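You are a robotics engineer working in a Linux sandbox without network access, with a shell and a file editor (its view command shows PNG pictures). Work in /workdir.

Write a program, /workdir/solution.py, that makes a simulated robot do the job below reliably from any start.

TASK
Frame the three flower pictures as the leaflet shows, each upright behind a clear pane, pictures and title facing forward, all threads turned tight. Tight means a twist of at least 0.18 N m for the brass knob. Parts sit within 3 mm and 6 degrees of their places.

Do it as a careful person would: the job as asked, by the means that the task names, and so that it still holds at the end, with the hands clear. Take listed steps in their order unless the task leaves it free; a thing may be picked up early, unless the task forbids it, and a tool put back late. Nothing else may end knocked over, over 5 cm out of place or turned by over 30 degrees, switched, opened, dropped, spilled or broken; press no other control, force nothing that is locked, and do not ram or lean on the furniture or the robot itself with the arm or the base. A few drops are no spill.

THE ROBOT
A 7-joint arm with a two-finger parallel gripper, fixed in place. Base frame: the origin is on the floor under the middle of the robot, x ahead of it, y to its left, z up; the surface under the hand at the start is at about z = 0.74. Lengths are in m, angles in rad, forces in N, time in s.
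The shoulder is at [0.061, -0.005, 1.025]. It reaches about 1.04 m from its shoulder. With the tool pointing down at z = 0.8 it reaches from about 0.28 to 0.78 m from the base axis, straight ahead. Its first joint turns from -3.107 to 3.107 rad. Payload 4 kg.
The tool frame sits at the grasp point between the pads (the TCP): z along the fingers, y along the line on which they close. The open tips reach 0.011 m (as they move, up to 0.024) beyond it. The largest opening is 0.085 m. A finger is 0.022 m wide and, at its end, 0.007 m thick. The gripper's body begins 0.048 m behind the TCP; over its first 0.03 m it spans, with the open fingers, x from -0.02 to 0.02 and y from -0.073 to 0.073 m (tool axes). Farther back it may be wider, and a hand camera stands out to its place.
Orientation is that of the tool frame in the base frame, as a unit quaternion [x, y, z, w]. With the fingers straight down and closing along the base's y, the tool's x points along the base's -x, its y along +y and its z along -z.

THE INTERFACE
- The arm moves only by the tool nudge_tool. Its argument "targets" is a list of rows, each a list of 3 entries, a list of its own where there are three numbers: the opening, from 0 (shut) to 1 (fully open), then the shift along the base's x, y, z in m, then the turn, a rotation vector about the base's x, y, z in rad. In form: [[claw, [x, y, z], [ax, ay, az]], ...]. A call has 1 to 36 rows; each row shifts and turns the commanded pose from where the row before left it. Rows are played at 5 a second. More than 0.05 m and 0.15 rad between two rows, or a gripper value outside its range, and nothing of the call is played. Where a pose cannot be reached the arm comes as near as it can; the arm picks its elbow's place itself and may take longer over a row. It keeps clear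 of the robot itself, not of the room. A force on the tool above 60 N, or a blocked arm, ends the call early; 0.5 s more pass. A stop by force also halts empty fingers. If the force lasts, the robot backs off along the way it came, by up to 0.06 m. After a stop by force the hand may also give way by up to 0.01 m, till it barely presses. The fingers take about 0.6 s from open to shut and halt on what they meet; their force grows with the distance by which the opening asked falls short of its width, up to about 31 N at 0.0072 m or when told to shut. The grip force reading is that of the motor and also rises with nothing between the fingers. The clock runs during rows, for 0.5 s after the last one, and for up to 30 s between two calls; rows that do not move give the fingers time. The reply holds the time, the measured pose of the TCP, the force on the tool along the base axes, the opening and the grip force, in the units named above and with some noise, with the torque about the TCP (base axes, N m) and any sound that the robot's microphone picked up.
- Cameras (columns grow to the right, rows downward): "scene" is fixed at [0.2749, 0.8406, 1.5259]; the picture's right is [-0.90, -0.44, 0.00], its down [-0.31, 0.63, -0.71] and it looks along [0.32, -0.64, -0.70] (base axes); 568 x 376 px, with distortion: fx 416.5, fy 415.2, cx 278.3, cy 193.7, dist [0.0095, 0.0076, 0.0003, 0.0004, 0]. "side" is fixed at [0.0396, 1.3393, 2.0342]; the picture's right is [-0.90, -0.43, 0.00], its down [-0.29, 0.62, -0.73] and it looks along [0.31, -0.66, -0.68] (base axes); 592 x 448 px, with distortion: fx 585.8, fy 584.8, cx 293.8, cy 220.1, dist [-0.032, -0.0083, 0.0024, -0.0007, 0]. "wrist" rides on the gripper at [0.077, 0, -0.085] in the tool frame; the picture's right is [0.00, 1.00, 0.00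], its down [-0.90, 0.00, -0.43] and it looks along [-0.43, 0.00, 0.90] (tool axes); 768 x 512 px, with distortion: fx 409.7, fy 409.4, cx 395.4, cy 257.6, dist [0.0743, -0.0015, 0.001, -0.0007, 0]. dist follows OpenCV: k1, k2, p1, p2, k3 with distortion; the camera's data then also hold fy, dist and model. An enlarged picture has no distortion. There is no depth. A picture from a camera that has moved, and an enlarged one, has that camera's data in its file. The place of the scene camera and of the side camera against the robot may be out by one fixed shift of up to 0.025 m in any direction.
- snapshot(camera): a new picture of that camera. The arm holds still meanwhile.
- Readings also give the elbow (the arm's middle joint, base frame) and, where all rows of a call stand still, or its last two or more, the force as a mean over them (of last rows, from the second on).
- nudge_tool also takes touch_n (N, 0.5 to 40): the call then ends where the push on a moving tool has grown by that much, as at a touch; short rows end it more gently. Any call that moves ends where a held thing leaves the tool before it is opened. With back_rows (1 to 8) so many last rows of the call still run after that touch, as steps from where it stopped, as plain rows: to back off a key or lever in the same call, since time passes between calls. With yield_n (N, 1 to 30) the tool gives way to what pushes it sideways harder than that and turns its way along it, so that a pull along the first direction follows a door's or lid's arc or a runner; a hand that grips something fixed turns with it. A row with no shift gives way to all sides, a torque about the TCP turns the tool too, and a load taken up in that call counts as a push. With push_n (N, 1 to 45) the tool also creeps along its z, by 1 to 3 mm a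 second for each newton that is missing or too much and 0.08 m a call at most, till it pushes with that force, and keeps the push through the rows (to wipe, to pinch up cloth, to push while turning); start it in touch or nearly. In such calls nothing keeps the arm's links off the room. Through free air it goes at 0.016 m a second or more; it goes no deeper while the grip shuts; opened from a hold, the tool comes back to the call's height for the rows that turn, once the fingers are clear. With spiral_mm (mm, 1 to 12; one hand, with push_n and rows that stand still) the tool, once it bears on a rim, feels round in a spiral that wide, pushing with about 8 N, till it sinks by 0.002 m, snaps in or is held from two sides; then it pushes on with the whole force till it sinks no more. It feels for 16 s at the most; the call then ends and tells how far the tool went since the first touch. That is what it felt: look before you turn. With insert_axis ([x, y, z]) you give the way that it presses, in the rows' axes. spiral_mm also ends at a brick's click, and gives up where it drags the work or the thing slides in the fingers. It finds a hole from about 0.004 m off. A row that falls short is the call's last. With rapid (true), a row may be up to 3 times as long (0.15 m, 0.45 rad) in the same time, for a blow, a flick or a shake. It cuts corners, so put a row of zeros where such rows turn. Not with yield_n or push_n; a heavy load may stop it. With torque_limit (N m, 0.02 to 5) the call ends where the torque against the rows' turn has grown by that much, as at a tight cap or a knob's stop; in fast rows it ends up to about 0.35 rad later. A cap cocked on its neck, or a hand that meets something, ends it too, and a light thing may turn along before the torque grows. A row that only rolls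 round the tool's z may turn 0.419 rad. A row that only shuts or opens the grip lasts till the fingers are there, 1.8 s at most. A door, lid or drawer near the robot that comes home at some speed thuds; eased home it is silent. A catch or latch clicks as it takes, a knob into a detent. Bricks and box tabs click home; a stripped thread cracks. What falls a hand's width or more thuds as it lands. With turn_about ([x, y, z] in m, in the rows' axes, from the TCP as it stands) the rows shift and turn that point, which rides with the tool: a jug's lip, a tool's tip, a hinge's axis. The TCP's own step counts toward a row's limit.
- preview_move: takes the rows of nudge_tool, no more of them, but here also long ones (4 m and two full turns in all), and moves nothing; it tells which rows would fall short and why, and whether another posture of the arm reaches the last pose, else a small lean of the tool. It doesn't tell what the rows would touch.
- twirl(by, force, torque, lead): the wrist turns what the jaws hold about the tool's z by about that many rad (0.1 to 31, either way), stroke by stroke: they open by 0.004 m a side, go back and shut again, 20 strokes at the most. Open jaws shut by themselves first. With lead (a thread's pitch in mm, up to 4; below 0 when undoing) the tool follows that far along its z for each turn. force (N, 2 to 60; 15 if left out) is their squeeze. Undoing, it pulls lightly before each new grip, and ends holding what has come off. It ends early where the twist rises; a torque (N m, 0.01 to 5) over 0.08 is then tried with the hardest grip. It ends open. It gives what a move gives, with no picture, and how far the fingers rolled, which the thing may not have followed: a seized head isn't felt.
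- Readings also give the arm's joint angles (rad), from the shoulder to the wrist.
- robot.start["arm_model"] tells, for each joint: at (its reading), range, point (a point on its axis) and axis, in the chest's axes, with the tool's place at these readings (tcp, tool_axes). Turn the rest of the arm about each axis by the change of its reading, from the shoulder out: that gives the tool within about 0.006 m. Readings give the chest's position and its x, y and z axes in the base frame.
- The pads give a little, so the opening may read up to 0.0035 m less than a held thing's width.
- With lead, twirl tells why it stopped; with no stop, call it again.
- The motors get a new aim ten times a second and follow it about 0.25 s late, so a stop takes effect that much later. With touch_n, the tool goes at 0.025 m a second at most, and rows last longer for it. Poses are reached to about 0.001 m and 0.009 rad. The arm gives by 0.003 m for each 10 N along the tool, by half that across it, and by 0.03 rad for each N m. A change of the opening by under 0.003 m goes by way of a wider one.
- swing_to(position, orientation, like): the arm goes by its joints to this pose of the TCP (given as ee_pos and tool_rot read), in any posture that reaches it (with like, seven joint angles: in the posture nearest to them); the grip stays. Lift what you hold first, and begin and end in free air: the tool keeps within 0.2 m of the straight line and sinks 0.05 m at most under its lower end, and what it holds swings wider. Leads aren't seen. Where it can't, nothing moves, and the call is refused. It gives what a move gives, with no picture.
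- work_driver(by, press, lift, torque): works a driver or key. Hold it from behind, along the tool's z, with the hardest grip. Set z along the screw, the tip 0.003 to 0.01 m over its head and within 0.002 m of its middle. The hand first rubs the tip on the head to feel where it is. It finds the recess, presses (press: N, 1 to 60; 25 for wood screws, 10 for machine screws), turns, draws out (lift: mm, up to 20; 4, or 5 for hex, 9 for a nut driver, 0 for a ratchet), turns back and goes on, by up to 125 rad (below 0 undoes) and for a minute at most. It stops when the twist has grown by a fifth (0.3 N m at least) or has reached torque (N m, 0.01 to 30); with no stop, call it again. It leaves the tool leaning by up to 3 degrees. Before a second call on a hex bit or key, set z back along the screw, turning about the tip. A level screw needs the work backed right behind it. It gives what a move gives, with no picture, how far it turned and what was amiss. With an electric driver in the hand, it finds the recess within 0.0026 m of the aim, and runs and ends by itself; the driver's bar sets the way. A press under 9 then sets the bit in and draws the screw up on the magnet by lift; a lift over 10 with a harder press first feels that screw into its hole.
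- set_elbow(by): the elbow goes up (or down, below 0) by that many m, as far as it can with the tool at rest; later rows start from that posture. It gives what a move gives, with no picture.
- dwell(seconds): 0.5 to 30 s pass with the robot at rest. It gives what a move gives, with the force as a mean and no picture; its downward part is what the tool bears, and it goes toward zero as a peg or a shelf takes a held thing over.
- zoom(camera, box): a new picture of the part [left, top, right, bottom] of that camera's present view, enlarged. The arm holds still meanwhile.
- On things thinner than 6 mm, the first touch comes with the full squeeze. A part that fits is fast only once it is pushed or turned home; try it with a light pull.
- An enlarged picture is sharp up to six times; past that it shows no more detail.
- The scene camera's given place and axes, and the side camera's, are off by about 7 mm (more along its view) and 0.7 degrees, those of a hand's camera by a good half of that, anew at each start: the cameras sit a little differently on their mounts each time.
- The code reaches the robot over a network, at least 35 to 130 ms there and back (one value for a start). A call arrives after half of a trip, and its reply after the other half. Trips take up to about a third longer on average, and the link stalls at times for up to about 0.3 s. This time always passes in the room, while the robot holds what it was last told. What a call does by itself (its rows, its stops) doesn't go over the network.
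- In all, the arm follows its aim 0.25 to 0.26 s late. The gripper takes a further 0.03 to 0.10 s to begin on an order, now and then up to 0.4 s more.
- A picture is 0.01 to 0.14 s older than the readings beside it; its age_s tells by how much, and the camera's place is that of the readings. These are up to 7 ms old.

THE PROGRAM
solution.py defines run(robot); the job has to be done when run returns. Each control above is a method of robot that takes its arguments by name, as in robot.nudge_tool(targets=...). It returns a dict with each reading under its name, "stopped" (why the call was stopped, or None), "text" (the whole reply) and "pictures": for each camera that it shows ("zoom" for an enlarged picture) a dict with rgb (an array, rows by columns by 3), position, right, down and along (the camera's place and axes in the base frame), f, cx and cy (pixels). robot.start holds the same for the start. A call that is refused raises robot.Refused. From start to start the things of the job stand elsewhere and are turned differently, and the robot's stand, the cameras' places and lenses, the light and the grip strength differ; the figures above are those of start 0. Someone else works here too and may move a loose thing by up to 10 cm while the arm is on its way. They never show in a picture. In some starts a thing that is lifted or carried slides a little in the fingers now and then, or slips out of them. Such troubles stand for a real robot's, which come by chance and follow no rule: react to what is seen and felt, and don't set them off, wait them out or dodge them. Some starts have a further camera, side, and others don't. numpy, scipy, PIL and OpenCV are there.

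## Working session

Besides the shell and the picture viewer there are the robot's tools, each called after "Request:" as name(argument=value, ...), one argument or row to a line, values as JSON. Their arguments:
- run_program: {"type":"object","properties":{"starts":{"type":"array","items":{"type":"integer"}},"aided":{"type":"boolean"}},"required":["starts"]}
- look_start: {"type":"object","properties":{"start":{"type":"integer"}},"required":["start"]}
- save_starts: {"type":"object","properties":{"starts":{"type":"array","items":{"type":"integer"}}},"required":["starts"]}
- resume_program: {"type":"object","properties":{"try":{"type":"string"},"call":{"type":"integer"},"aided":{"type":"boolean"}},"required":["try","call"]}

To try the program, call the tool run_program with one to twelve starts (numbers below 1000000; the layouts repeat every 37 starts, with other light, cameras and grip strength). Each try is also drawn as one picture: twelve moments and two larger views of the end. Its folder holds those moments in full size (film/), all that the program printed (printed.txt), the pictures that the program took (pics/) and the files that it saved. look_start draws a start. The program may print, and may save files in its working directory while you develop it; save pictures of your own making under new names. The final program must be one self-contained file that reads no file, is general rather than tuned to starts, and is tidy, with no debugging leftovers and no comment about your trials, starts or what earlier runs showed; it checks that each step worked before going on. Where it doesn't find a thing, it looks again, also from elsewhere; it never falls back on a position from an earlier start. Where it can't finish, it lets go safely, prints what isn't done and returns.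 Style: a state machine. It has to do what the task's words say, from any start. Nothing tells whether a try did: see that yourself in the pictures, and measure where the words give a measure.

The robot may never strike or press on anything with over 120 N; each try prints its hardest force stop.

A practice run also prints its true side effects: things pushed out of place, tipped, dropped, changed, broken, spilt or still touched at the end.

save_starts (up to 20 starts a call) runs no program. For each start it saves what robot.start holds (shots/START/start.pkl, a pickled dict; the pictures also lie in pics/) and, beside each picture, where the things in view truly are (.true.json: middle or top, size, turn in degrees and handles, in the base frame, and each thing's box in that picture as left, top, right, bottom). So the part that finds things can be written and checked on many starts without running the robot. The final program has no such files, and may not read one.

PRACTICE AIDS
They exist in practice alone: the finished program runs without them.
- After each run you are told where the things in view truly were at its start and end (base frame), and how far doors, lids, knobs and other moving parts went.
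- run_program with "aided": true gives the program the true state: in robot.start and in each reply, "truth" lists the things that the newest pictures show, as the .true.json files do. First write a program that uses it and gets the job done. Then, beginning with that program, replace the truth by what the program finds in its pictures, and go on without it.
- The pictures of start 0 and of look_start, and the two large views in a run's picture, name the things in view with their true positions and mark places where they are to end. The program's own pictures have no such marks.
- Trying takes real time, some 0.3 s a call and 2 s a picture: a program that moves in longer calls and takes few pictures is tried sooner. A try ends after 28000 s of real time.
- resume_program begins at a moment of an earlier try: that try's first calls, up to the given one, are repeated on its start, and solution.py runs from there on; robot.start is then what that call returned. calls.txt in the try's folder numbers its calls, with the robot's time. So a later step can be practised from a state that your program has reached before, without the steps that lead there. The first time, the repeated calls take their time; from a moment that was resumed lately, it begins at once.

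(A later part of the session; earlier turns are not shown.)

View /tmp/m38a.png

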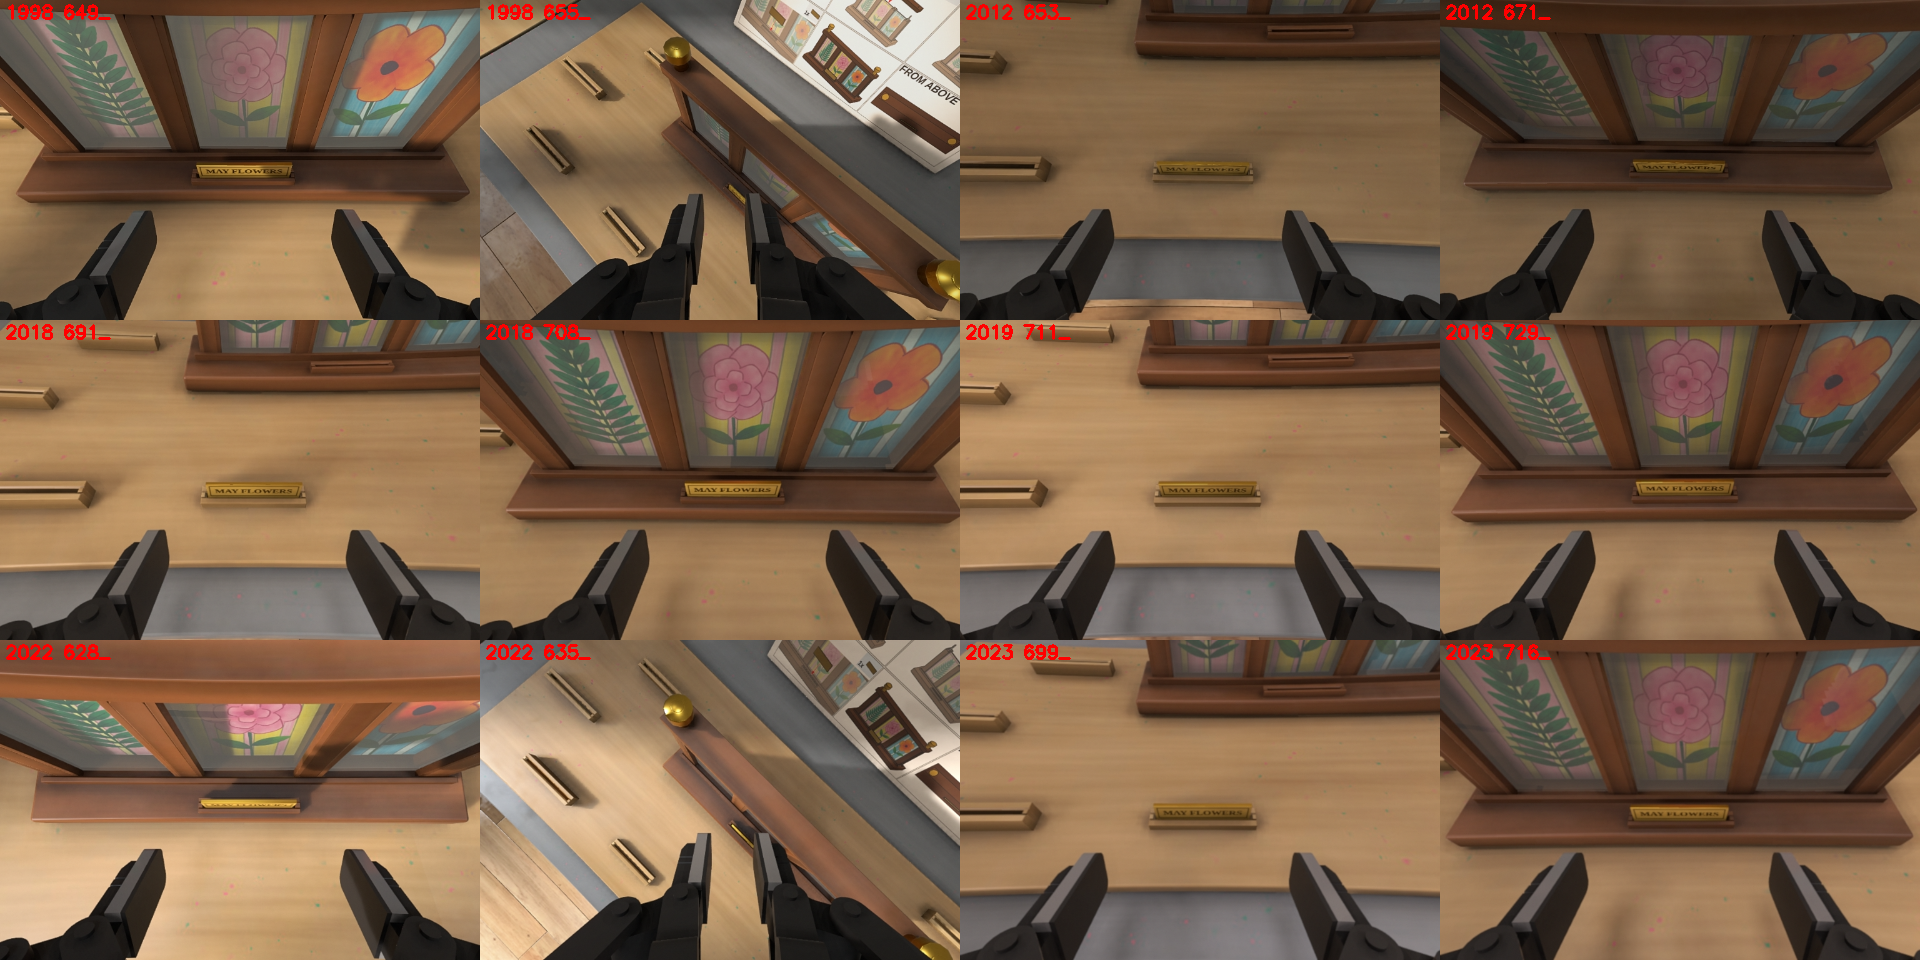

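View /tmp/m38b.png

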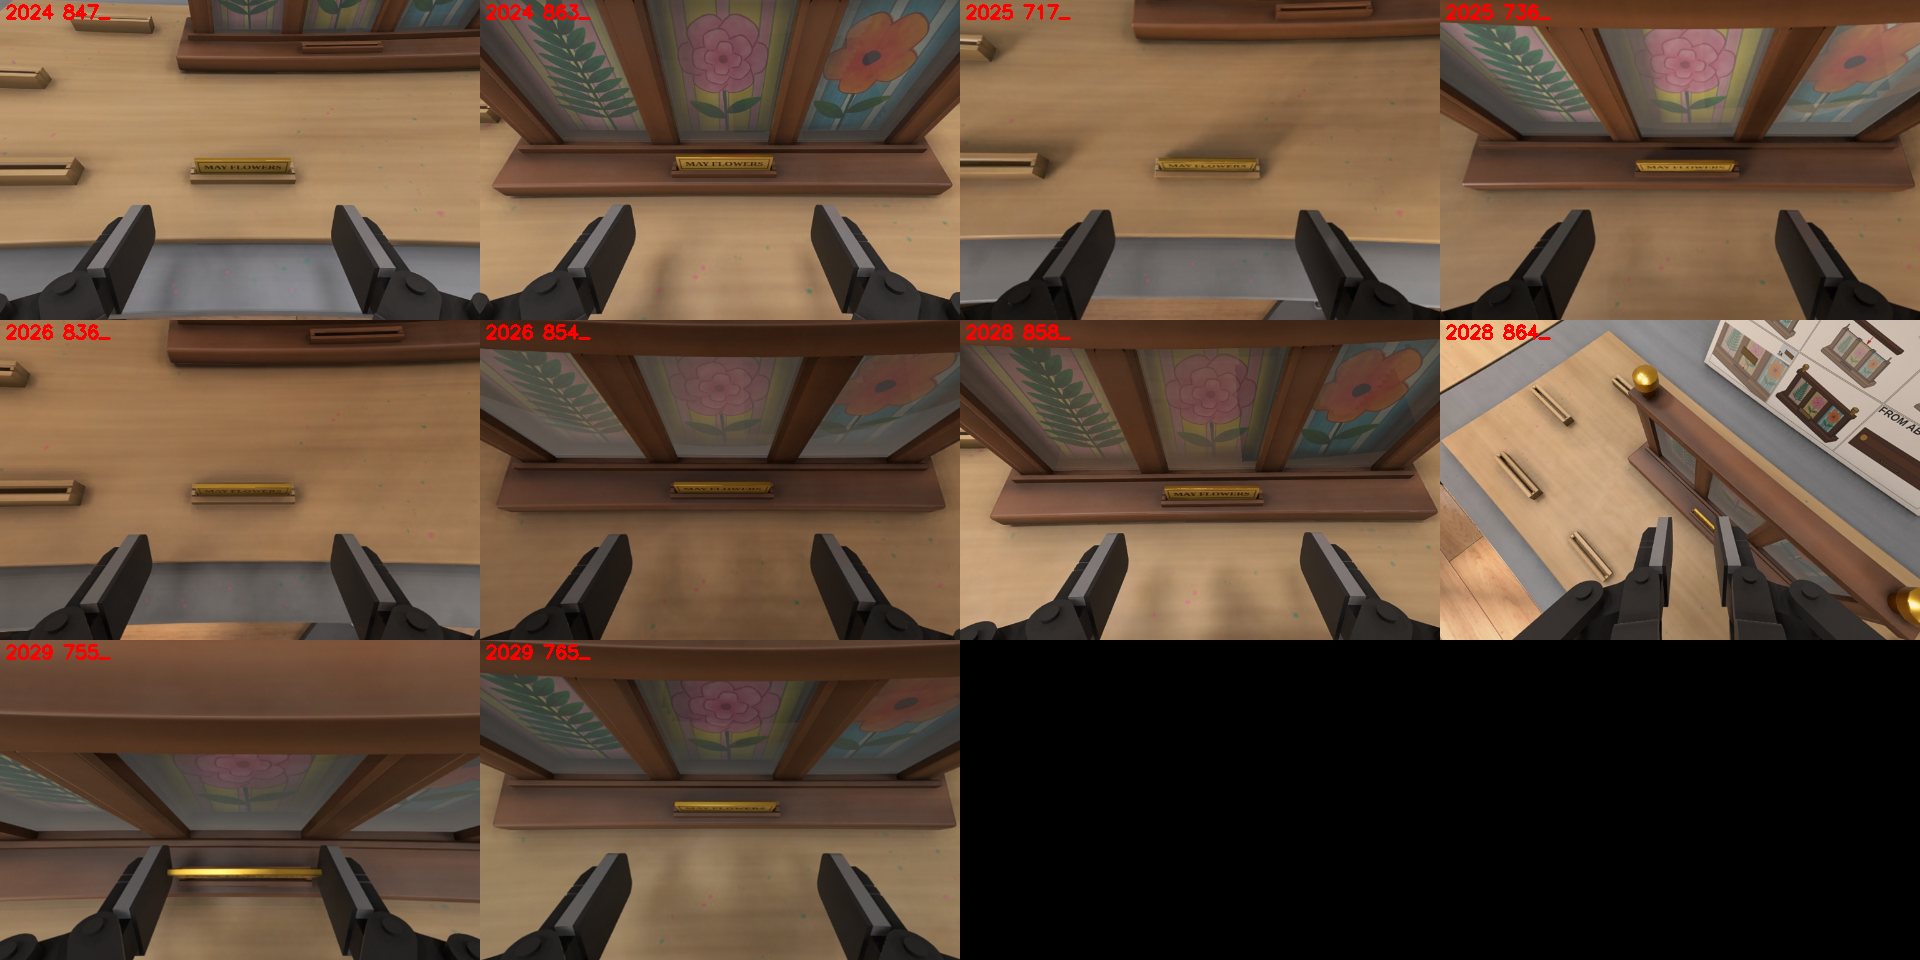

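View /workdir/runs/038_start2016/film.png

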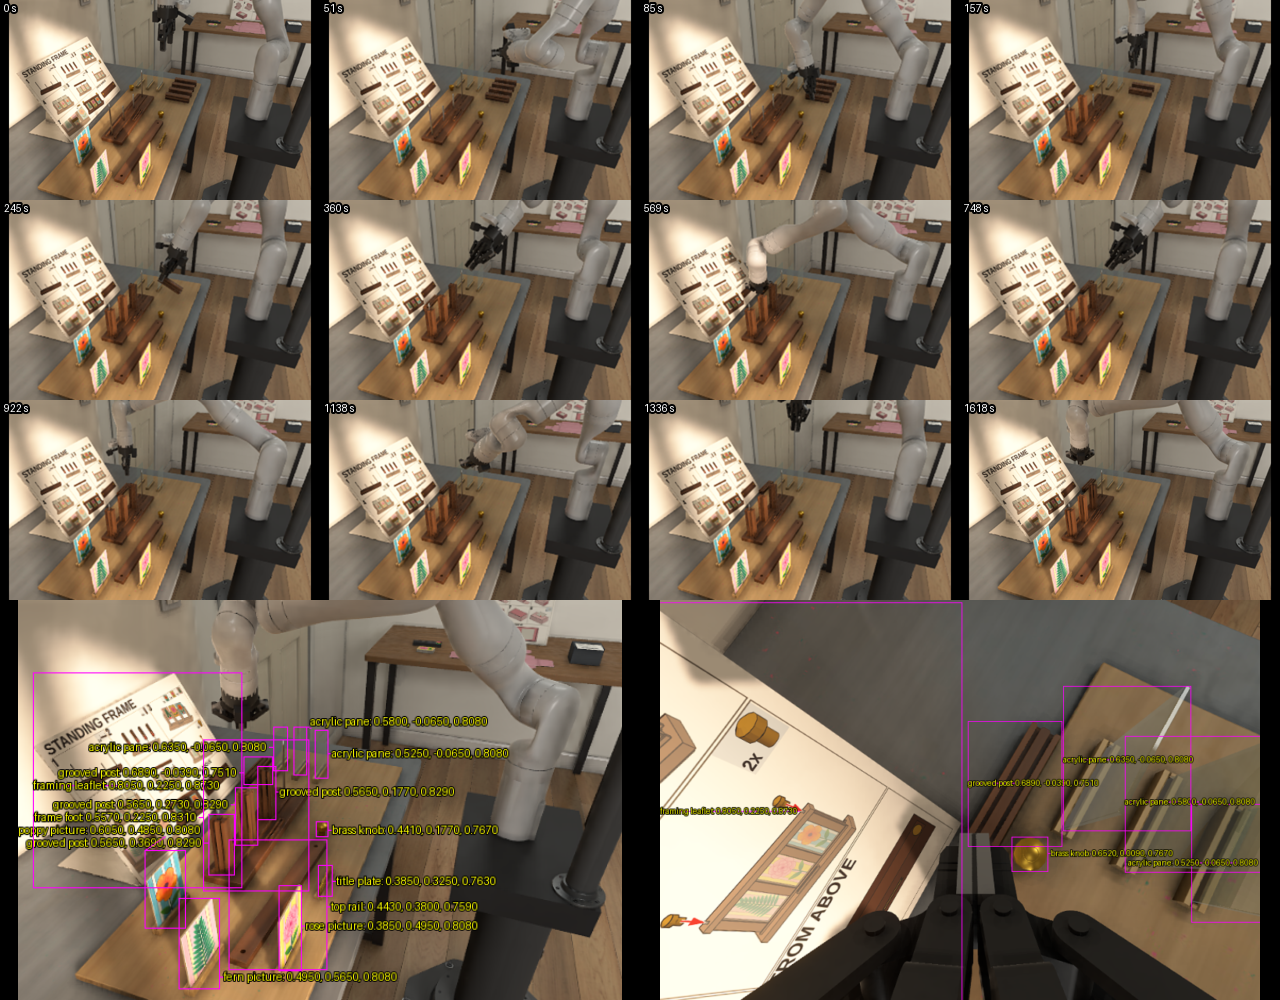

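```bash
cd /workdir; wc -l src/*.py; cat src/e_room.py
```

```text
   183 src/a_geometry.py
   230 src/b_shapes.py
   277 src/c_vision.py
   293 src/d_arm.py
   622 src/e_room.py
   384 src/f_plan.py
   712 src/g_job.py
  2701 total
# ---------------------------------------------------------------------------------- finding the board and the leaflet

BOARD_LEVEL = 0.752     # about; the survey measures it
BOARD_MIDDLE = np.array([(BOARD_SPAN[0] + BOARD_SPAN[1]) / 2, 0])


def find_board(views, shoulder):
    """The board's rough pose and how well it matches: a warm board on a cool table, with a dark foot on it."""
    cell = 0.008
    x, y, _ = plane(pose(), 0, BOARD_MIDDLE, (0.195, 0.435), cell).transpose(2, 0, 1)
    pattern = np.zeros((*x.shape, 3), np.float32)
    for (x0, x1, y0, y1), tint in ((BOARD_SPAN, (0.3, 0.66, -0.13)), (FOOT_SPAN, (-0.3, 0.5, 0.2))):
        pattern[(x > x0) & (x < x1) & (y > y0) & (y < y1)] = tint
    points = plane(pose(), BOARD_LEVEL, shoulder[:2] + (0.4, 0), (1.05, 1.05), cell)
    total, count = 0, 0
    for view in views:
        tints, seen = tints_at(view, points)
        total, count = total + tints * seen[..., None], count + seen[..., None]
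    image = total / np.maximum(count, 1)
    image = (image - np.median(image[count[..., 0] > 0], axis=0)) * (count > 0)
    weights = np.array([0.4, 1, 2], np.float32)
    image, size = np.clip(image * weights, -0.7, 0.7).astype(np.float32), np.array(image.shape[1::-1])
    best = (0.0, pose())
    for degrees in range(0, 360, 2):
        back = cv2.getRotationMatrix2D(((size - 1) / 2).tolist(), degrees, 1)
        turned = cv2.warpAffine(image, back, size.tolist(), flags=cv2.INTER_LINEAR | cv2.WARP_INVERSE_MAP)
        _, match, _, corner = cv2.minMaxLoc(cv2.matchTemplate(turned, pattern * weights, cv2.TM_CCOEFF_NORMED))
        column, row = back @ (*(corner + (np.array(x.shape[::-1]) - 1) / 2), 1)
        board = shifted(turn(Z, degrees), points[0, 0] + (row * cell, column * cell, 0)) @ pose((*-BOARD_MIDDLE, 0))
        if match > best[0] and apply(inverse(board), shoulder)[0] < BOARD_SPAN[0]:
            best = (match, board)
    return best


def find_leaflet(views, board):
    """The leaflet's pose in the board's frame and by how much its white margin stands out."""
    x0, x1, y0, y1 = LEAFLET_SPAN
    rims = [np.vstack([np.linspace((a, c, 0), (b, d, 0), 10) for a, b, c, d in (
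        (x0 + 0.02, x1 - 0.02, y0 - out, y0 - out), (x0 + 0.02, x1 - 0.02, y1 + out, y1 + out),
        (x0 - out, x0 - out, y0 + 0.02, y1 - 0.02), (x1 + out, x1 + out, y0 + 0.02, y1 - 0.02))])
        for out in (-0.006, 0.007)]
    shifts = plane(pose(), 0, (BOARD_SPAN[1] + 0.11, 0), (0.12, 0.25), 0.006).reshape(-1, 1, 3)
    best = (-np.inf, pose())
    for degrees in range(-30, 31, 2):
        lean, total, count = turn(Z, degrees) @ LEAFLET_LEAN, 0, 0
        for view in views:
            (inner, seen), (outer, too) = (tints_at(view, apply(board, apply(lean, rim) + shifts)) for rim in rims)
            total, count = total + np.clip(inner - outer, -0.3, 0.3)[..., 0] * (seen & too), count + (seen & too)
        contrast = (total / np.maximum(count, 1)).mean(1)
        if contrast.max() > best[0]:
            best = (contrast.max(), shifted(lean, shifts[contrast.argmax(), 0]))
    return best


# ---------------------------------------------------------------------------------- the table top

SEEN = 0.55             # the share of its outline that must lie on edges for a thing to count as seen
WELL_SEEN = 0.68
CLEARLY_SEEN = 0.75
READ = 0.8              # how well a front must match
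IN_STAND = [0.001, 0.002, 0.0003, 0.002, 0.005, 0.005]      # by how much a thing may be off: shifts, then turns
ON_TABLE = [0.004, 0.004, 0.0003, 0.002, 0.002, 0.03]
ON_ITS_FACE = [0.0003, 0.002, 0.002, 0.02, 0.003, 0.003]
REGION = dict(middle=(-0.05, 0), reach=(0.28, 0.50))    # where on the table parts are looked for
SAFE_GROUND = Boxes.spanning((-0.18, -0.08, -0.37, 0.37, 0, 1), (-0.18, 0.06, 0.22, 0.37, 0, 1),
                             (-0.18, 0.06, -0.37, -0.22, 0, 1))


@dataclass(eq=False)
class Part:
    kind: Kind
    pose: np.ndarray
    place: Place = None     # set once the part sits in it
    unread: bool = False    # for a sheet whose front has not been seen, so that its top is not known

    @property
    def solid(self):
        return self.kind.solid.at(self.pose)

    @property
    def up(self):
        """The normal of the face that is uppermost."""
        return max([*self.pose[:3, :3].T, *-self.pose[:3, :3].T], key=lambda axis: axis[2])

    @property
    def in_stand(self):
        return bool(self.kind.stands) and abs(self.pose[2, 2]) > 0.99


def extent(kind, where):
    """Half of the part's length along each axis of the frame in which its pose is given."""
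    if kind is KNOB and abs(where[2, 2]) < 0.7:
        return np.array([0.015, 0.0125, 0.0123])
    return np.abs(where[:3, :3]) @ kind.size / 2


def beyond_board(points):
    """How far each point of the board's plane lies beyond each of its four edges."""
    return np.c_[BOARD_SPAN[::2] - points, points - BOARD_SPAN[1::2]]


def rests(kind, lie, spot):
    """How a part may rest about a spot of the board's frame: flat on board or table, or aslant over the board's edge."""
    half = extent(kind, lie)
    beyond = beyond_board(Boxes.of_size(2 * half).at(spot).corners()[0, :, :2])
    edge = beyond.max(0).argmax()
    flat, overhang, poses = shifted(spot, half[2] * Z) @ lie, beyond[:, edge].max(), []
    if beyond.mean(0).max() < 0.006:
        poses.append(flat)
    if beyond.min(0).max() > -0.012:
        poses.append(shifted(flat, TABLE_LEVEL * Z))
    if overhang > 0.016 and beyond[:, edge].min() < 0 and kind is not KNOB:
        outward = (-X, -Y, X, Y)[edge]
        hinge = pose(spot[:3, 3] - beyond[:, edge].mean() * outward)
        poses.append(hinge @ turn(np.cross(Z, outward), np.degrees(np.arcsin(-TABLE_LEVEL / overhang))) @ inverse(hinge) @ flat)
    return poses


def look_alikes(kind, where):
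    """Poses near this one: a sheet may lean in its slot, a knob lie level or tipped, and a post has many parallel edges."""
    if kind is KNOB and abs(where[2, 2]) < 0.7:
        heading = np.degrees(np.arctan2(where[1, 2], where[0, 2]))
        return [shifted(turn(Z, heading + aside) @ shifted(lie, along * X), where[:3, 3])
                for lie in kind.lies[1:3] for aside in (0, -20, 20) for along in (0, -0.003, 0.003)]
    if kind.stands and abs(where[2, 2]) > 0.99:
        sole = pose(kind.lower_end * np.sign(where[2, 2]))
        return [where @ sole @ turn(Y, lean) @ inverse(sole) for lean in (0, -2, 2, -4, 4)]
    if kind is not POST or abs(where[2, 2]) > 0.5:
        return [where]
    rolled = where @ turn(Z, 90)
    rolled = shifted(rolled, (extent(kind, rolled) - extent(kind, where)) * Z)
    return [shifted(lying, aside * np.cross(Z, where[:3, 2]))
            for lying in (where, rolled) for aside in (0, -0.004, 0.004, -0.008, 0.008)]


def likeness(stuff, tints):
    """From -1 to 1: how much these tints, taken against the board's, look like the stuff."""
    _, warmth, purple = np.moveaxis(tints, -1, 0)
    amount = (purple + 0.27 * warmth) / 0.15 if stuff == "walnut" else np.minimum(warmth / 0.5, -purple / 0.25)
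    return 2 * np.clip(amount, 0, 1) - 1


def picture_match(view, where, blockers, front):
    """Up to 1: how well the colours on the front of a sheet match those of a picture."""
    z, y = np.meshgrid(np.linspace(0.042, -0.042, 36), np.linspace(0.038, -0.038, 30), indexing="ij")
    points = apply(where, np.stack([0 * y - 0.0015, y, z], -1))
    seen = view.sees(points.reshape(-1, 3), view.hand + blockers.apart_from(where)).reshape(6, 6, 5, 6).mean((1, 3)) > 0.8
    if seen.mean() < 0.6:
        return 0.0
    patches = tints_at(view, points)[0].reshape(6, 6, 5, 6, 3).mean((1, 3))[seen][:, 1:]
    patches -= patches.mean(0)
    return patches.ravel() @ unit((front[seen] - front[seen].mean(0)).ravel()) / np.hypot(np.linalg.norm(patches), 0.3)


def title_match(view, where, blockers):
    """Up to 1: how much the front of the plate is mottled with letters along its upper half, and plain below."""
    z, y = np.meshgrid((0.0053, 0.0038, 0.0023, -0.0033, -0.0043, -0.0053), np.linspace(0.027, -0.027, 108), indexing="ij")
    points = apply(where, np.stack([0 * y - 0.0015, y, z], -1))
    seen = view.sees(points.reshape(-1, 3), view.hand + blockers.apart_from(where)).reshape(2, -1)
    if seen[0].mean() < 0.5:
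        return 0.0
    light = tints_at(view, points)[0][..., 0]
    ripple = np.abs(light - cv2.blur(light, (13, 1))).reshape(2, -1)
    letters, below = (np.median(band[visible]) if visible.mean() > 0.5 else 0.0 for band, visible in zip(ripple, seen))
    return letters / np.hypot(letters, 0.008 + below)


def brass_share(view, where, blockers, board_tint):
    """Up to 1: how much of the plate at this pose shows yellow, less what does so right beside it."""
    profile = [(0, -0.011), (0, 0.011)] + [(x, z) for x in (-0.0015, 0.0015) for z in np.linspace(-0.0105, 0.0105, 8)]
    points = apply(where, np.array([(x, y, z) for y in np.linspace(-0.033, 0.033, 23) for x, z in profile]))
    points = points[view.sees(points, blockers + view.hand + PLATE.solid.grown(-0.0002).at(where))]
    if len(points) < 10:
        return 0.0
    yellow = np.float32(board_tint[2] - view.log @ TINTS[:, 2] > 0.12)
    gap = cv2.distanceTransform(1 - view.cover(PLATE.solid.at(where)), cv2.DIST_L2, 3)
    return float(view.sample(yellow, view.project(points)[None]).mean() - 1.5 * yellow[(gap > 2.5) & (gap < 6)].mean())


class Room:
    """What is known of the things on the table."""

    def __init__(self, board, leaflet):
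        self.board = self.foot = board
        self.leaflet = leaflet      # in the board's frame
        self.tint = None            # the board's
        self.parts = []
        self.unknown = []           # poses of sheets in stands that have not been told apart yet
        self.doubtful = []          # parts that were not seen well enough
        self.tried = []             # places to which a part has been brought
        self.tumbled = set()        # the kinds of which a part has been dropped
        self.drags = []             # those that have been tried
        self.random = np.random.default_rng(0)

    def things(self, without=None):
        """All that stands on the board or the table."""
        leaflet = LEAFLET.solid.grown(0.004).at(self.board @ self.leaflet)
        return sum((p.solid for p in self.parts if p is not without), FOOT_BODY.at(self.foot) + leaflet)

    def obstacles(self, without=None):
        return GROUND.at(self.board) + (STANDS.at(self.board) + self.things(without)).grown(0.001)

    def blockers(self, without=None, frame=True):
        """What hides edges."""
        ground = (GROUND[1:] + STANDS).grown(-0.001).at(self.board)
        return sum((p.solid for p in self.parts if p is not without and p.kind is not PANE and (frame or not p.place)),
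                   ground + FOOT_BODY.grown(-0.0008).at(self.foot) if frame else ground)

    def masks(self):
        """What hides the ground or could be taken for a part."""
        things = STANDS.at(self.board) + FOOT_BODY.at(self.foot) + LEAFLET.solid.at(self.board @ self.leaflet)
        things = sum((FERN.solid.at(where) for where in self.unknown), things)
        return sum((p.solid for p in self.parts if p.kind is not PANE), things).grown(0.0015)

    def missing(self):
        return Counter(place.kind for place in PLACES) - Counter(part.kind for part in self.parts)

    def target(self, place):
        return self.foot @ place.pose

    def unfilled(self):
        return [place for place in PLACES if all(part.place is not place for part in self.parts)]

    def loose(self, *kinds):
        return [part for part in self.parts if part.kind in kinds and part.place is None]

    def before(self, place):
        """The room as it will be when the first place of this kind has its turn."""
        room, turn_of = copy.copy(self), [p.kind for p in PLACES].index(place.kind)
        room.parts = [Part(p.kind, self.target(p), p) for p in PLACES[:turn_of]] + self.loose(*(p.kind for p in PLACES[turn_of:]))
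        return room

    def level(self, where):
        """The board's axes at a pose's position."""
        return pose(where[:3, 3], self.board[:3, :3])

    def faces_away(self, where):
        """Whether the front of a sheet at this pose is turned down or away from the robot."""
        return where[:3, 0] @ (Z - self.board[:3, 0]) > 0.5

    def behind_foot(self, where):
        """Whether this pose is on the foot, or where the frame will stand between it and the robot."""
        x, y, _ = apply(inverse(self.foot), where[:3, 3])
        return x > FOOT_SPAN[0] and abs(y) < FOOT_SPAN[3] + 0.03

    def hazard(self, points):
        """How bad it would be for a load to fall from these points: least over open ground, worst beyond the board."""
        local = apply(inverse(self.board), points)
        return 1.8 - 1.5 * SAFE_GROUND.hold(local) + 100 * beyond_board(local[:, :2]).max(1).clip(0)

    # Measuring the board and the foot.

    def measure(self, views):
        """Fits the board, the foot and the wrist camera's mounting; gives the share seen."""
        where, _ = fit_outline(PLAIN_FIXTURE, self.board, views, [0.01] * 3 + [0.0005, 0.0005, 0.03],
                               [0.014, 0.01, 0.008, 0.006, 0.004, 0.003, 0.002, 0.0015],
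                               mount_spread=[0.004] * 3 + [0.005] * 3)
        self.board, share = fit_outline(FIXTURE, where, views, [0.003] * 3 + [0.0005, 0.0005, 0.005],
                                        [0.0015, 0.001, 0.001], mount_spread=[0.002] * 3 + [0.003] * 3)
        self.foot = self.board
        samples = [tints_at(view, plane(self.board, 0, BOARD_MIDDLE, (0.16, 0.4), 0.01), self.masks()) for view in views]
        self.tint = np.median(np.vstack([tints[seen] for tints, seen in samples]), axis=0)
        return share

    def measure_leaflet(self, views):
        """Fits the leaflet where it was seen from afar, or else where these views suggest; tells whether that worked."""
        for anew in (False, True):
            start = self.board @ (find_leaflet(views, self.board)[1] if anew else self.leaflet)
            where, share = fit_outline(LEAFLET, start, views, [0.01, 0.01, 0.001, 0.005, 0.02, 0.03],
                                       [0.014, 0.01, 0.006, 0.004, 0.003, 0.002], self.blockers(), self.level(start))
            note("leaflet", anew, share, off(start, where, self.level(where)), apply(inverse(self.board), where[:3, 3]))
            if share > SEEN:
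                self.leaflet = inverse(self.board) @ where
                return True
        return False

    def frame(self):
        """The foot with the parts that sit on it, as one shape."""
        places = [p.place for p in self.parts if p.place and p.kind is not PANE]
        outlines = [p.kind.outline + np.r_[p.pose[:3, 3], 0, 0, 0, 0] for p in places if p.kind.stuff == "walnut"]
< truncated lines 289-428 >
...0), [np.hypot(*half[:2]) + 0.016] * 2, cell)
        turns = [turn(Z, degrees) for degrees in np.linspace(0, 180, round(8 + 500 * half[:2].max()), endpoint=False)]
        scores = []
        for yaw in turns:
            beyond = (np.abs(apply(inverse(yaw), offsets)[..., :2]) - half[:2]).max(-1)
            inner, ring = beyond < 0, (beyond > 0.004) & (beyond < 0.014)
            scores.append(cv2.filter2D(image, -1, np.float32(inner / inner.sum() - 0.5 * ring / ring.sum()),
                                       borderType=cv2.BORDER_CONSTANT))
        score, yaws = np.max(scores, axis=0), np.argmax(scores, axis=0)
        peaks = np.argwhere((score == cv2.dilate(score, np.ones((11, 11)))) & (score > 0.4))
        return [(score[i, j], shifted(turns[yaws[i, j]], points[i, j] * (1, 1, 0))) for i, j in peaks]

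    def looks_like(self, kind, where, views):
        """From -1 to 1: how much the views show the part's stuff along its middle."""
        axis = np.eye(3)[kind.size.argmax()] * kind.size.max()
        middle = circle(0.008 * Z, 0.007, 15)[:, :3] if kind is KNOB else np.linspace(-0.4 * axis, 0.4 * axis, 15)
        points, masks, values = apply(where, middle), self.masks(), []
        for view in views:
            tints = view.sample(view.log, view.project(points)[None])[0] @ TINTS
            values += list(likeness(kind.stuff, tints - self.tint)[view.sees(points, masks + view.hand)])
        return sum(values) / (len(values) + 3)

    def find_lying(self, kind, views, least_share):
        spots = [(score, lie, spot) for lie in kind.lies for score, spot in self.likely_spots(kind, lie, views, self.masks())]
        fits, faint = [], []
        for score, lie, spot in sorted(spots, key=lambda found: -found[0])[:20]:
            spins = range(0, 360, 45) if kind is KNOB and abs(lie[2, 2]) < 0.7 else [0]
            for start in (self.board @ rest for degrees in spins for rest in rests(kind, lie, spot @ turn(Z, degrees))):
                if any(share > CLEARLY_SEEN and not kind.solid.at(where).clear_of(kind.solid.at(start), 0)
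                       for where, share in fits) or self.looks_like(kind, start, views) < 0.1:
                    continue
                fits.append(self.fit_lying(kind, start, views, [0.008, 0.006, 0.004, 0.003, 0.002, 0.001]))
                note("  cand", kind.name, round(float(score), 2), apply(inverse(self.board), start[:3, 3]), start[2, :3], round(fits[-1][1], 2), off(start, fits[-1][0], self.level(start)), self.looks_like(kind, start, views), self.looks_like(kind, fits[-1][0], views)) if LOUD else 0
        for where, share in sorted(fits, key=lambda fit: -fit[1]):
            if share > 0.4 and self.admits(kind, where) and self.looks_like(kind, where, views) > 0.3:
                where, share = max((self.fit_lying(kind, start, views, [0.003, 0.002, 0.001, 0.001])
                                    for start in look_alikes(kind, where)), key=lambda fit: fit[1])
                share = (share + best_share(kind, where, views, self.blockers())) / 2
                note("found" if share > least_share else "weak", kind.name, round(share, 2), apply(inverse(self.board), where[:3, 3]))
                if share > WELL_SEEN:
                    self.parts.append(Part(kind, where))
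                else:
                    faint.append((where, share))
        for where, share in sorted(faint, key=lambda fit: -fit[1]):
            if self.admits(kind, where):
                (self.parts if share > least_share else self.doubtful).append(Part(kind, where))

    def admits(self, kind, where):
        """Whether such a part is missing and nothing else is known to be at this pose."""
        return kind in self.missing() and kind.solid.at(where).gap(self.obstacles()[2:]) > -0.012

    def fit_lying(self, kind, start, views, reaches):
        """Fits a part that rests about so. One that lies flat stays flat."""
        aslant = 0.3 < np.abs(start[:3, :3].T @ self.board[:3, 2]).max() < 0.9999 and kind is not KNOB
        spread = [0.006, 0.006] + ([0.003, 0.1, 0.1] if aslant else [0, 0, 0]) + [0.004 / extent(kind, start).max()]
        return fit_outline(kind, start, views, spread, reaches, self.blockers(), self.level(start))

    def find_perched(self, views, least_share):
        """Looks for a knob that has come to rest on something or against it."""
        yellow = sum((p.solid.grown(0.003) for p in self.parts if p.kind.stuff == "brass"), NO_BOXES)
        spots = [(score, self.board @ shifted(spot, (level + 0.013) * Z)) for level in (-0.01, 0, 0.01, 0.02, 0.03, 0.148)
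                 for score, spot in self.likely_spots(KNOB, turn(Y, 90), views, yellow, level)]
        blockers, fits = self.blockers(), []
        turns = [pose(), turn(Y, 180)] + [turn(Z, heading) @ turn(Y, tilt)
                                          for heading in range(0, 360, 45) for tilt in (45, 72, 90, 125)]
        for _, spot in sorted(spots, key=lambda found: -found[0])[:5]:
            near = sorted((view for view in views if view.sees(spot[None, :3, 3], view.hand)),
                          key=lambda view: np.linalg.norm(view.eye - spot[:3, 3]))[:5]
            for turned in turns if len(near) > 1 else ():
                where, share = fit_outline(KNOB, spot @ turned, near, [0.005] * 3 + [0.2, 0.2, 0],
                                           [0.008, 0.006, 0.004, 0.003, 0.002, 0.001, 0.001], blockers)
                if KNOB.solid.at(where).gap(blockers + GROUND.at(self.board)) > -0.003:
                    fits.append((where, (share + best_share(KNOB, where, near, blockers)) / 2))
        note("perched", [(round(float(s), 2), apply(inverse(self.board), w[:3, 3]), w[:3, 2].round(2)) for w, s in sorted(fits, key=lambda fit: -fit[1])[:3]])
        if fits:
            where, share = max(fits, key=lambda fit: fit[1])
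            (self.parts if share > max(least_share, 0.55) else self.doubtful).append(Part(KNOB, where))

    def find_fallen(self, kind, views, thorough, focus):
        """Looks for a part that has come to rest anyhow. A front that does not show is taken to face away."""
        near = self.board[:3, 3] if focus is None else focus
        patch = plane(self.level(pose(near)), 0, (0, 0), (0.1, 0.1), 0.05).reshape(-1, 3)
        views = sorted(views[-8:], key=lambda view: -view.sees(patch, view.hand).sum())[:6]
        opaque = sum((p.solid.grown(0.001) for p in self.parts if p.kind is not PANE and not thorough), NO_BOXES)
        starts = self.likely_poses(kind, [EdgeMap(view, opaque) for view in views], near, 0.55 if focus is None else 0.3)
        things, blockers, fits, fronted = self.things(), self.blockers(), [], len(kind.alike) == 1
        slots = [self.target(place) for place in self.unfilled() if kind.stands and place.kind.stands is kind.stands]
        for start in starts + slots + self.free_stands(kind):
            if all(distance(start, fit[3]) > 0.005 for fit in fits):
                where, share = fit_outline(kind, start, views, [0.004] * 3 + [0.06] * 3,
                                           [0.005, 0.003, 0.002, 0.001, 0.001], blockers)
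                solid, apart = kind.solid.at(where), all(distance(where, p.pose) > 0.008 for p in self.parts)
                if apart and solid.gap(things) > -0.0045 and solid.gap(self.obstacles()) < 0.002:
                    match, turned = self.front(kind, where, views) if fronted and share > 0.4 else (0.0, where)
                    share = (share + best_share(kind, where, views, blockers)) / 2
                    borne_out = match > READ or self.has_colour(kind, where, views)
                    fits.append((borne_out, share + 0.18 * (borne_out and kind in FRONTS or match > READ), match > READ, turned))
        note("fallen", kind.name, [(int(b), round(float(s), 2), int(m), apply(inverse(self.board), w[:3, 3]), w[2, :3].round(2)) for b, s, m, w in sorted(fits, key=lambda fit: -fit[1])[:2]])
        if fits:
            borne_out, share, read, where = max(fits, key=lambda fit: fit[1] + 0.1 * fit[0])
            if not read:
                eye = np.mean([view.eye for view in views], axis=0)
                where = max(where @ np.array(HALF_TURNS), key=lambda a: fronted * a[:3, 0] @ (eye - a[:3, 3]) + a[2, 2])
            part = Part(kind, where, unread=fronted and not read)
            (self.parts if borne_out and share > (0.63 if thorough else WELL_SEEN) else self.doubtful).append(part)

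    def has_colour(self, kind, where, views):
        """Whether the views show a wooden part's stuff at this pose, or a picture's back: plain, and paler than the board."""
        if kind not in FRONTS:
            return kind.stuff != "walnut" or self.looks_like(kind, where, views) > 0.3
        points, blockers = plane(where @ turn(Y, 90), 0, (0, 0), (0.048, 0.032), 0.008), self.blockers()
        for view in views:
            seen = view.sees(points.reshape(-1, 3), view.hand + blockers)
            if seen.mean() > 0.5 and abs(where[:3, 0] @ unit(view.eye - where[:3, 3])) > 0.25:
                hues = (tints_at(view, points)[0] - self.tint).reshape(-1, 3)[seen, 1:]
                hue = np.median(hues, axis=0)
                if np.mean(np.abs(hues - hue).max(1) < 0.07) > 0.95 and -0.3 < hue[0] < -0.05:
                    return True
        return False

    def likely_poses(self, kind, maps, near, reach):
        """Rough poses of a part with one of the straight edges in the views on a broad face, the best first."""
        things, ground = self.things(), GROUND.grown(-0.003).at(self.board)
        edges = edges_in_space(maps, self.board[2, 3] + np.arange(TABLE_LEVEL, 0.18, 0.003), (0.018, kind.size.max() + 0.004),
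                               lambda points: np.linalg.norm((points - near)[:, :2], axis=1) < reach)
        known, found = (things + STANDS.at(self.board)).grown(0.002), []
        edges = [edge[1:] for edge in edges if known.hold(np.linspace(*edge[1:], 5)).mean() < 0.7][:80 if kind.stands else 40]
        eye = np.mean([edge_map.view.eye for edge_map in maps], axis=0)
        facings = {POST: [pose(), turn(Z, 90)], RAIL: [turn(Y, 90)]}.get(kind, [pose()])
        for (start, stop), facing in itertools.product(edges, facings):
            size = 2 * extent(kind, facing)
            faces = faces_along(size, start, stop)
            faces = faces[~ground.hold(face_corners(size, faces).reshape(-1, 3)).reshape(-1, 4).any(1)]
            support = face_support(maps, size, faces)
            for best in np.argsort(-support)[:40]:
                behind = np.sign(faces[best, :3, 0] @ (faces[best, :3, 3] - eye)) * (size[0] / 2 - 0.0015)
                where = faces[best] @ pose(behind * X) @ facing
                if kind.solid.at(where).gap(things) > -0.0045:
                    found.append((support[best], where))
                    break
        return [where for _, where in sorted(found, key=lambda item: -item[0])[:25]]

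    def loose_near(self, part):
        """The part and the loose ones that lie round it."""
        return [part] + [p for p in self.parts if p is not part and not p.place and not p.kind.stands
                         and np.linalg.norm((p.pose - part.pose)[:2, 3]) < 0.1]

    def hiding_places(self, focus):
        """Patches worth looking at for the missing parts: their middles, normals and weights."""
        missing, patches = self.missing(), []
        if missing.keys() - {PANE, PLATE, *FRONTS} or focus is not None:
            for point in plane(self.board, 0.015, cell=0.03, **REGION).reshape(-1, 3):
                outside = np.abs(apply(inverse(self.board), point)[:2] - BOARD_MIDDLE) - (0.2, 0.41)
                near = 0 if focus is None else 8 * np.exp(-np.sum((point - focus)[:2] ** 2) / 0.12 ** 2)
                patches.append((point, Z, (1 if outside.max() < 0 else 0.2) + near))
        patches += [(corner, Z, 40) for part in self.doubtful if part.kind in missing
                    for corner in part.kind.solid.at(shifted(part.pose, 0.002 * Z)).corners().reshape(-1, 3)[:8]]
        patches += [(corner, Z, 30) for place in self.unfilled() if place.kind in missing and place in self.tried
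                    for corner in place.kind.solid.at(shifted(self.target(place), 0.002 * Z)).corners()[0, 1::2]]
        stands = [where for kind in missing if kind.stands for where in self.free_stands(kind)]
        for where, side, y, z in itertools.product(stands, (-1, 1), (-0.03, 0.03), (-0.03, 0.04)):
            patches.append((apply(where, np.array([side * 0.003, y, z])), side * where[:3, 0], 12 if side < 0 else 1))
        return [np.array(column) for column in zip(*patches)]

    # Places for putting a part down.

    def free_spots(self, part, turns, extra=0.0):
        """Free places on the board for the part turned in one of these ways, each with a cost."""
        kind, obstacles, found, random = part.kind, self.obstacles(part)[2:], [], np.random.default_rng(0)
        low, high = np.array(BOARD_SPAN[::2]) + 0.008, np.array(BOARD_SPAN[1::2]) - 0.008
        for _ in range(2500):
            rest = turn(Z, random.choice((15, 90)) * random.integers(24)) @ turns[random.integers(len(turns))]
            half = extent(kind, rest)
            xy = random.uniform(low, high)
            if (xy - half[:2] > low).all() and (xy + half[:2] < high).all():
                spot = self.board @ shifted(rest, (*xy, half[2]))
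                gap = kind.solid.at(spot).gap(obstacles)
                if gap > 0.012:
                    near_edge = max(beyond_board(xy[None]).max() + 0.05, 0)
                    found.append((spot, extra + 15 * (0.03 - gap) + 20 * near_edge + 5 * self.behind_foot(spot)))
            if len(found) == 120:
                break
        return found

    def spots(self, part, lying=False):
        """Free stands or free places on the board, each with a cost."""
        kind = part.kind
        if kind.stands:
            turns = HALF_TURNS if kind is PANE or part.unread else HALF_TURNS[:2]
            return self.free_spots(part, kind.lies, 1.5) \
                + [(where @ turned, 0.0) for where in self.free_stands(kind, part) for turned in turns]
        sides = [lie @ alike for lie in kind.lies if lying and abs(lie[2, 2]) < 0.7 for alike in kind.alike]
        return self.free_spots(part, kind.alike) + (self.free_spots(part, sides, 1.0) if sides else [])

    def brinks(self, part):
        """Poses from which a part that is let go falls over onto a free place: a sheet front up, a knob onto its side."""
        if part.kind is KNOB:
            return self.free_spots(part, [turn(Y, 90) @ alike for alike in KNOB.alike]) if part.pose[2, 2] < -0.7 else []
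        hinges = [(pose(part.kind.size / 2 * (1, 0, end)), 65 * end) for end in (-1, 1)]
        return [(spot @ hinge @ turn(Y, degrees) @ inverse(hinge), cost)
                for spot, cost in self.spots(part) if spot[2, 0] < -0.9 for hinge, degrees in hinges]
```

```bash
cd /workdir; grep -n "left the tool" runs/038_start2016/calls.txt | cut -c1-300; wc -l runs/038_start2016/calls.txt; head -3 runs/038_start2016/calls.txt | cut -c1-250; ls runs/038_start2016/pics/*.png | wc -l; ls runs/038_start2016/pics | head -5; ls dev
```

```text
754 runs/038_start2016/calls.txt
1 0.1 s snapshot
2 2.2 s preview_move
3 9.9 s nudge_tool
144
000_scene.json
000_scene.png
000_side.json
000_side.png
000_wrist.json
C1.pkl
C16.pkl
C3.pkl
C5.pkl
S4.pkl
S5.pkl
aim.py
align_rows.pkl
base.py
cands0.pkl
cands1.pkl
dls.py
drops.py
e1.py
e2.py
e3.py
e4.py
ed.py
exp_swing.py
fake.py
fallen_cases.pkl
fit1.pkl
geo.py
harness.py
k1.py
k2.py
k3.py
kdrops.py
lib.py
m0.npy
mont.py
offtable.pkl
pc.py
run1.py
run2.py
truth.py
x1.py
```

```bash
cd /workdir; sed -n 289,432p src/e_room.py
```

```text
            reaches = ([0.01, 0.006, 0.004] if far else []) + [0.003, 0.002, 0.001]
            scatter = twist(far * spread * self.random.uniform(-1, 1, 6))
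            fits.append(fit_outline(frame, start @ scatter, views, spread, reaches, blockers))
            if fits[-1][1] > CLEARLY_SEEN:
                break
        where, share = max(fits, key=lambda fit: fit[1])
        return fit_outline(Shape(FOOT.outline, frame.solid), where, views, spread / 5, [0.001] * 2, blockers)[0], share

    def slide_to(self, where):
        """How far the outer rods would move if the foot went to this pose."""
        return max(np.linalg.norm(apply(where, y * Y) - apply(self.foot, y * Y)) for y in (-ROD_Y, ROD_Y))

    def move_foot(self, where):
        for part in self.parts:
            if part.place:
                part.pose = where @ inverse(self.foot) @ part.pose
        self.foot = where

    # Finding parts.

    def take_stock(self, views, thorough, focus):
        """Adds the missing parts that the views show. A thorough search makes do with fainter signs."""
        self.doubtful, least_share = [], 0.5 if thorough else WELL_SEEN
        self.find_placed(views, least_share)
        self.find_standing(views)
        for kind in (RAIL, POST, KNOB):
            if kind in self.missing():
                self.find_lying(kind, views, least_share)
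        if KNOB in self.missing() and len(views) >= (12 if focus is None else 6):
            self.find_perched(views, least_share)
        for kind in (*FRONTS, PANE, PLATE, RAIL, POST):
            if kind in self.missing() and len(views) >= (14 if focus is None else 4 if kind.stands else 6):
                self.find_fallen(kind, views, thorough, focus)

    def fit(self, kind, start, views, spread, reaches, without=None, frame=None):
        """A part's pose and the share seen. The upright plate's edges are like a slot's, so its colour counts most."""
        blockers = self.blockers(without)
        where, share = fit_outline(kind, start, views, spread, reaches, blockers, frame)
        if kind is PLATE and abs(where[2, 2]) > 0.9:
            share = (share + 2 * max(brass_share(view, where, blockers, self.tint) for view in views)) / 3
        return where, share

    def refit(self, part, view):
        """The pose of a loose part that is seen from near, and the share seen."""
        def fit(start):
            flat = part.kind.stands and not part.in_stand
            return self.fit(part.kind, start, [view], ON_ITS_FACE if flat else IN_STAND if part.in_stand else ON_TABLE,
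                            [0.004, 0.003, 0.002, 0.001, 0.001], part, None if flat else self.level(start))

        seen, share = fit(part.pose)
        if share < CLEARLY_SEEN:
            other, better = max(map(fit, look_alikes(part.kind, part.pose)), key=lambda found: found[1])
            note("other?", share, better, off(seen, other, self.level(seen)))
            if better > share + (0.05 if better > CLEARLY_SEEN else 0.18):
                return other, better
        return seen, share

    def fit_upright(self, kind, start, views, without=None):
        """Fits a part that stands about so, and may sit too high. Several views tell that of one end of the rail too."""
        spread, fits = [0.001, 0.001, 0.0002 if kind is PLATE else 0.004, 0.01, 0.01, 0.03], []
        for side in (0, -1, 1) if kind is RAIL and len(views) > 1 else (0,):
            end = pose(side * ROD_Y * Y)
            fits.append(self.fit(kind, start @ end @ turn(X, -2.8 * side) @ inverse(end), views, spread,
                                 [0.003, 0.002, 0.001, 0.001], without))
        note("ends", [round(float(fit[1]), 2) for fit in fits]) if kind is RAIL else 0
        return max(fits, key=lambda fit: fit[1] + 0.05 * (fit is fits[0]))

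    def find_placed(self, views, least_share):
        """A part that was lost on the way to its place may sit in it, or be stuck part of the way in."""
        for place in self.tried:
            if place.kind in self.missing() and place in self.unfilled():
                kind, target = place.kind, self.target(place)
                fits = [self.fit_upright(kind, shifted(target, rise * Z), views)
                        for rise in np.arange(0, place.entry + 0.003, 0.005)]
                where, share = max(fits, key=lambda fit: fit[1] + 0.15 * place.seats(target, fit[0]))
                note("placed?", kind.name, round(share, 2), off(target, where))
                shows = self.front(kind, where, views)[0] > READ if kind in FRONTS else not kind.stands or share > WELL_SEEN
                if len(views) > 1 and shows and share > least_share and np.linalg.norm((where - target)[:2, 3]) < 0.004:
                    self.parts.append(Part(kind, target, place) if place.seats(target, where) else Part(kind, where))

    def free_stands(self, kind, without=None):
        poses = [self.board @ pose((x, y, kind.size[2] / 2)) for x, y in kind.stands]
        return [where for where in poses if all(distance(where, p.pose) > 0.015 for p in self.parts if p is not without)]

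    def standing(self, kind, views):
        """For each stand that is not known to be taken: the pose of such a sheet in it, and whether one shows there."""
        blockers, fits = self.blockers(), []
        for stand in self.free_stands(kind):
            leans = [fit_outline(kind, start, views, IN_STAND, [0.002, 0.0015, 0.001], blockers)
                     for start in look_alikes(kind, stand)]
            where, _ = max(leans, key=lambda fit: fit[1] - 0.5 * angle(fit[0], stand))
            fits.append((best_share(kind, where, views, blockers), where))
        note("standing", kind.name, [(round(share, 2), round(float(np.degrees(angle(w, self.board))))) for share, w in fits])
        return [(where, share > 0.45) for share, where in sorted(fits, key=lambda fit: -fit[0])]

    def find_standing(self, views):
        """Pictures are told by their fronts; once they are all known, the other sheets of their size are panes."""
        sought = self.missing().keys() - self.tumbled
        if PLATE in sought:
            self.parts += [Part(PLATE, where) for where, shows in self.standing(PLATE, views)
                           if shows and max(brass_share(view, where, self.blockers(), self.tint) for view in views) > 0.5]
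        sheets = self.standing(PANE, views) if sought & {PANE, *FRONTS} else []
        matches = [(*self.front(kind, where, views), kind, where) for where, _ in sheets for kind in FRONTS if kind in sought]
        note("fronts", [(round(float(m[0]), 2), m[2].name[:4]) for m in sorted(matches, key=lambda match: -match[0])[:5]])
        for match, turned, kind, where in sorted(matches, key=lambda found: -found[0]):
            if match > READ and kind in self.missing():
                self.parts.append(Part(kind, turned))
                sheets = [sheet for sheet in sheets if sheet[0] is not where]
        self.unknown = [where for where, shows in sheets if shows]
        if PANE in sought and not self.missing().keys() & FRONTS.keys():
            self.parts += [Part(PANE, where) for where in self.unknown[:self.missing()[PANE]]]
            self.unknown = []

    def front(self, kind, where, views):
        """How well, up to 1, the views show this kind's front on a sheet, and the sheet's pose turned to suit it."""
        blockers, best = self.blockers(), (0.0, where)
        for turned, view in itertools.product(where @ np.array(HALF_TURNS), views):
            if -turned[:3, 0] @ unit(view.eye - turned[:3, 3]) > (0.45 if kind is PLATE else 0.2):
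                match = (title_match(view, turned, blockers) if kind is PLATE
                         else picture_match(view, turned, blockers, FRONTS[kind]))
                best = max(best, (match, turned), key=lambda found: found[0])
        return best

    def likely_spots(self, kind, lie, views, masks, level=0.0):
        """Where in the board's frame, and turned how, the views show a patch of the part's stuff and size on this level."""
        cell, half = 0.003, extent(kind, lie)
        points, total, count = plane(pose(), level + half[2], cell=cell, **REGION), 0, 0
        for view in views:
            tints, seen = tints_at(view, apply(self.board, points), masks)
            total, count = total + likeness(kind.stuff, tints - self.tint) * seen, count + seen
        image = (total / np.maximum(count, 1)).astype(np.float32)
        offsets = plane(pose(), 0, (0, 0), [np.hypot(*half[:2]) + 0.016] * 2, cell)
        turns = [turn(Z, degrees) for degrees in np.linspace(0, 180, round(8 + 500 * half[:2].max()), endpoint=False)]
        scores = []
        for yaw in turns:
            beyond = (np.abs(apply(inverse(yaw), offsets)[..., :2]) - half[:2]).max(-1)
            inner, ring = beyond < 0, (beyond > 0.004) & (beyond < 0.014)
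            scores.append(cv2.filter2D(image, -1, np.float32(inner / inner.sum() - 0.5 * ring / ring.sum()),
                                       borderType=cv2.BORDER_CONSTANT))
        score, yaws = np.max(scores, axis=0), np.argmax(scores, axis=0)
        peaks = np.argwhere((score == cv2.dilate(score, np.ones((11, 11)))) & (score > 0.4))
        return [(score[i, j], shifted(turns[yaws[i, j]], points[i, j] * (1, 1, 0))) for i, j in peaks]

    def looks_like(self, kind, where, views):
```

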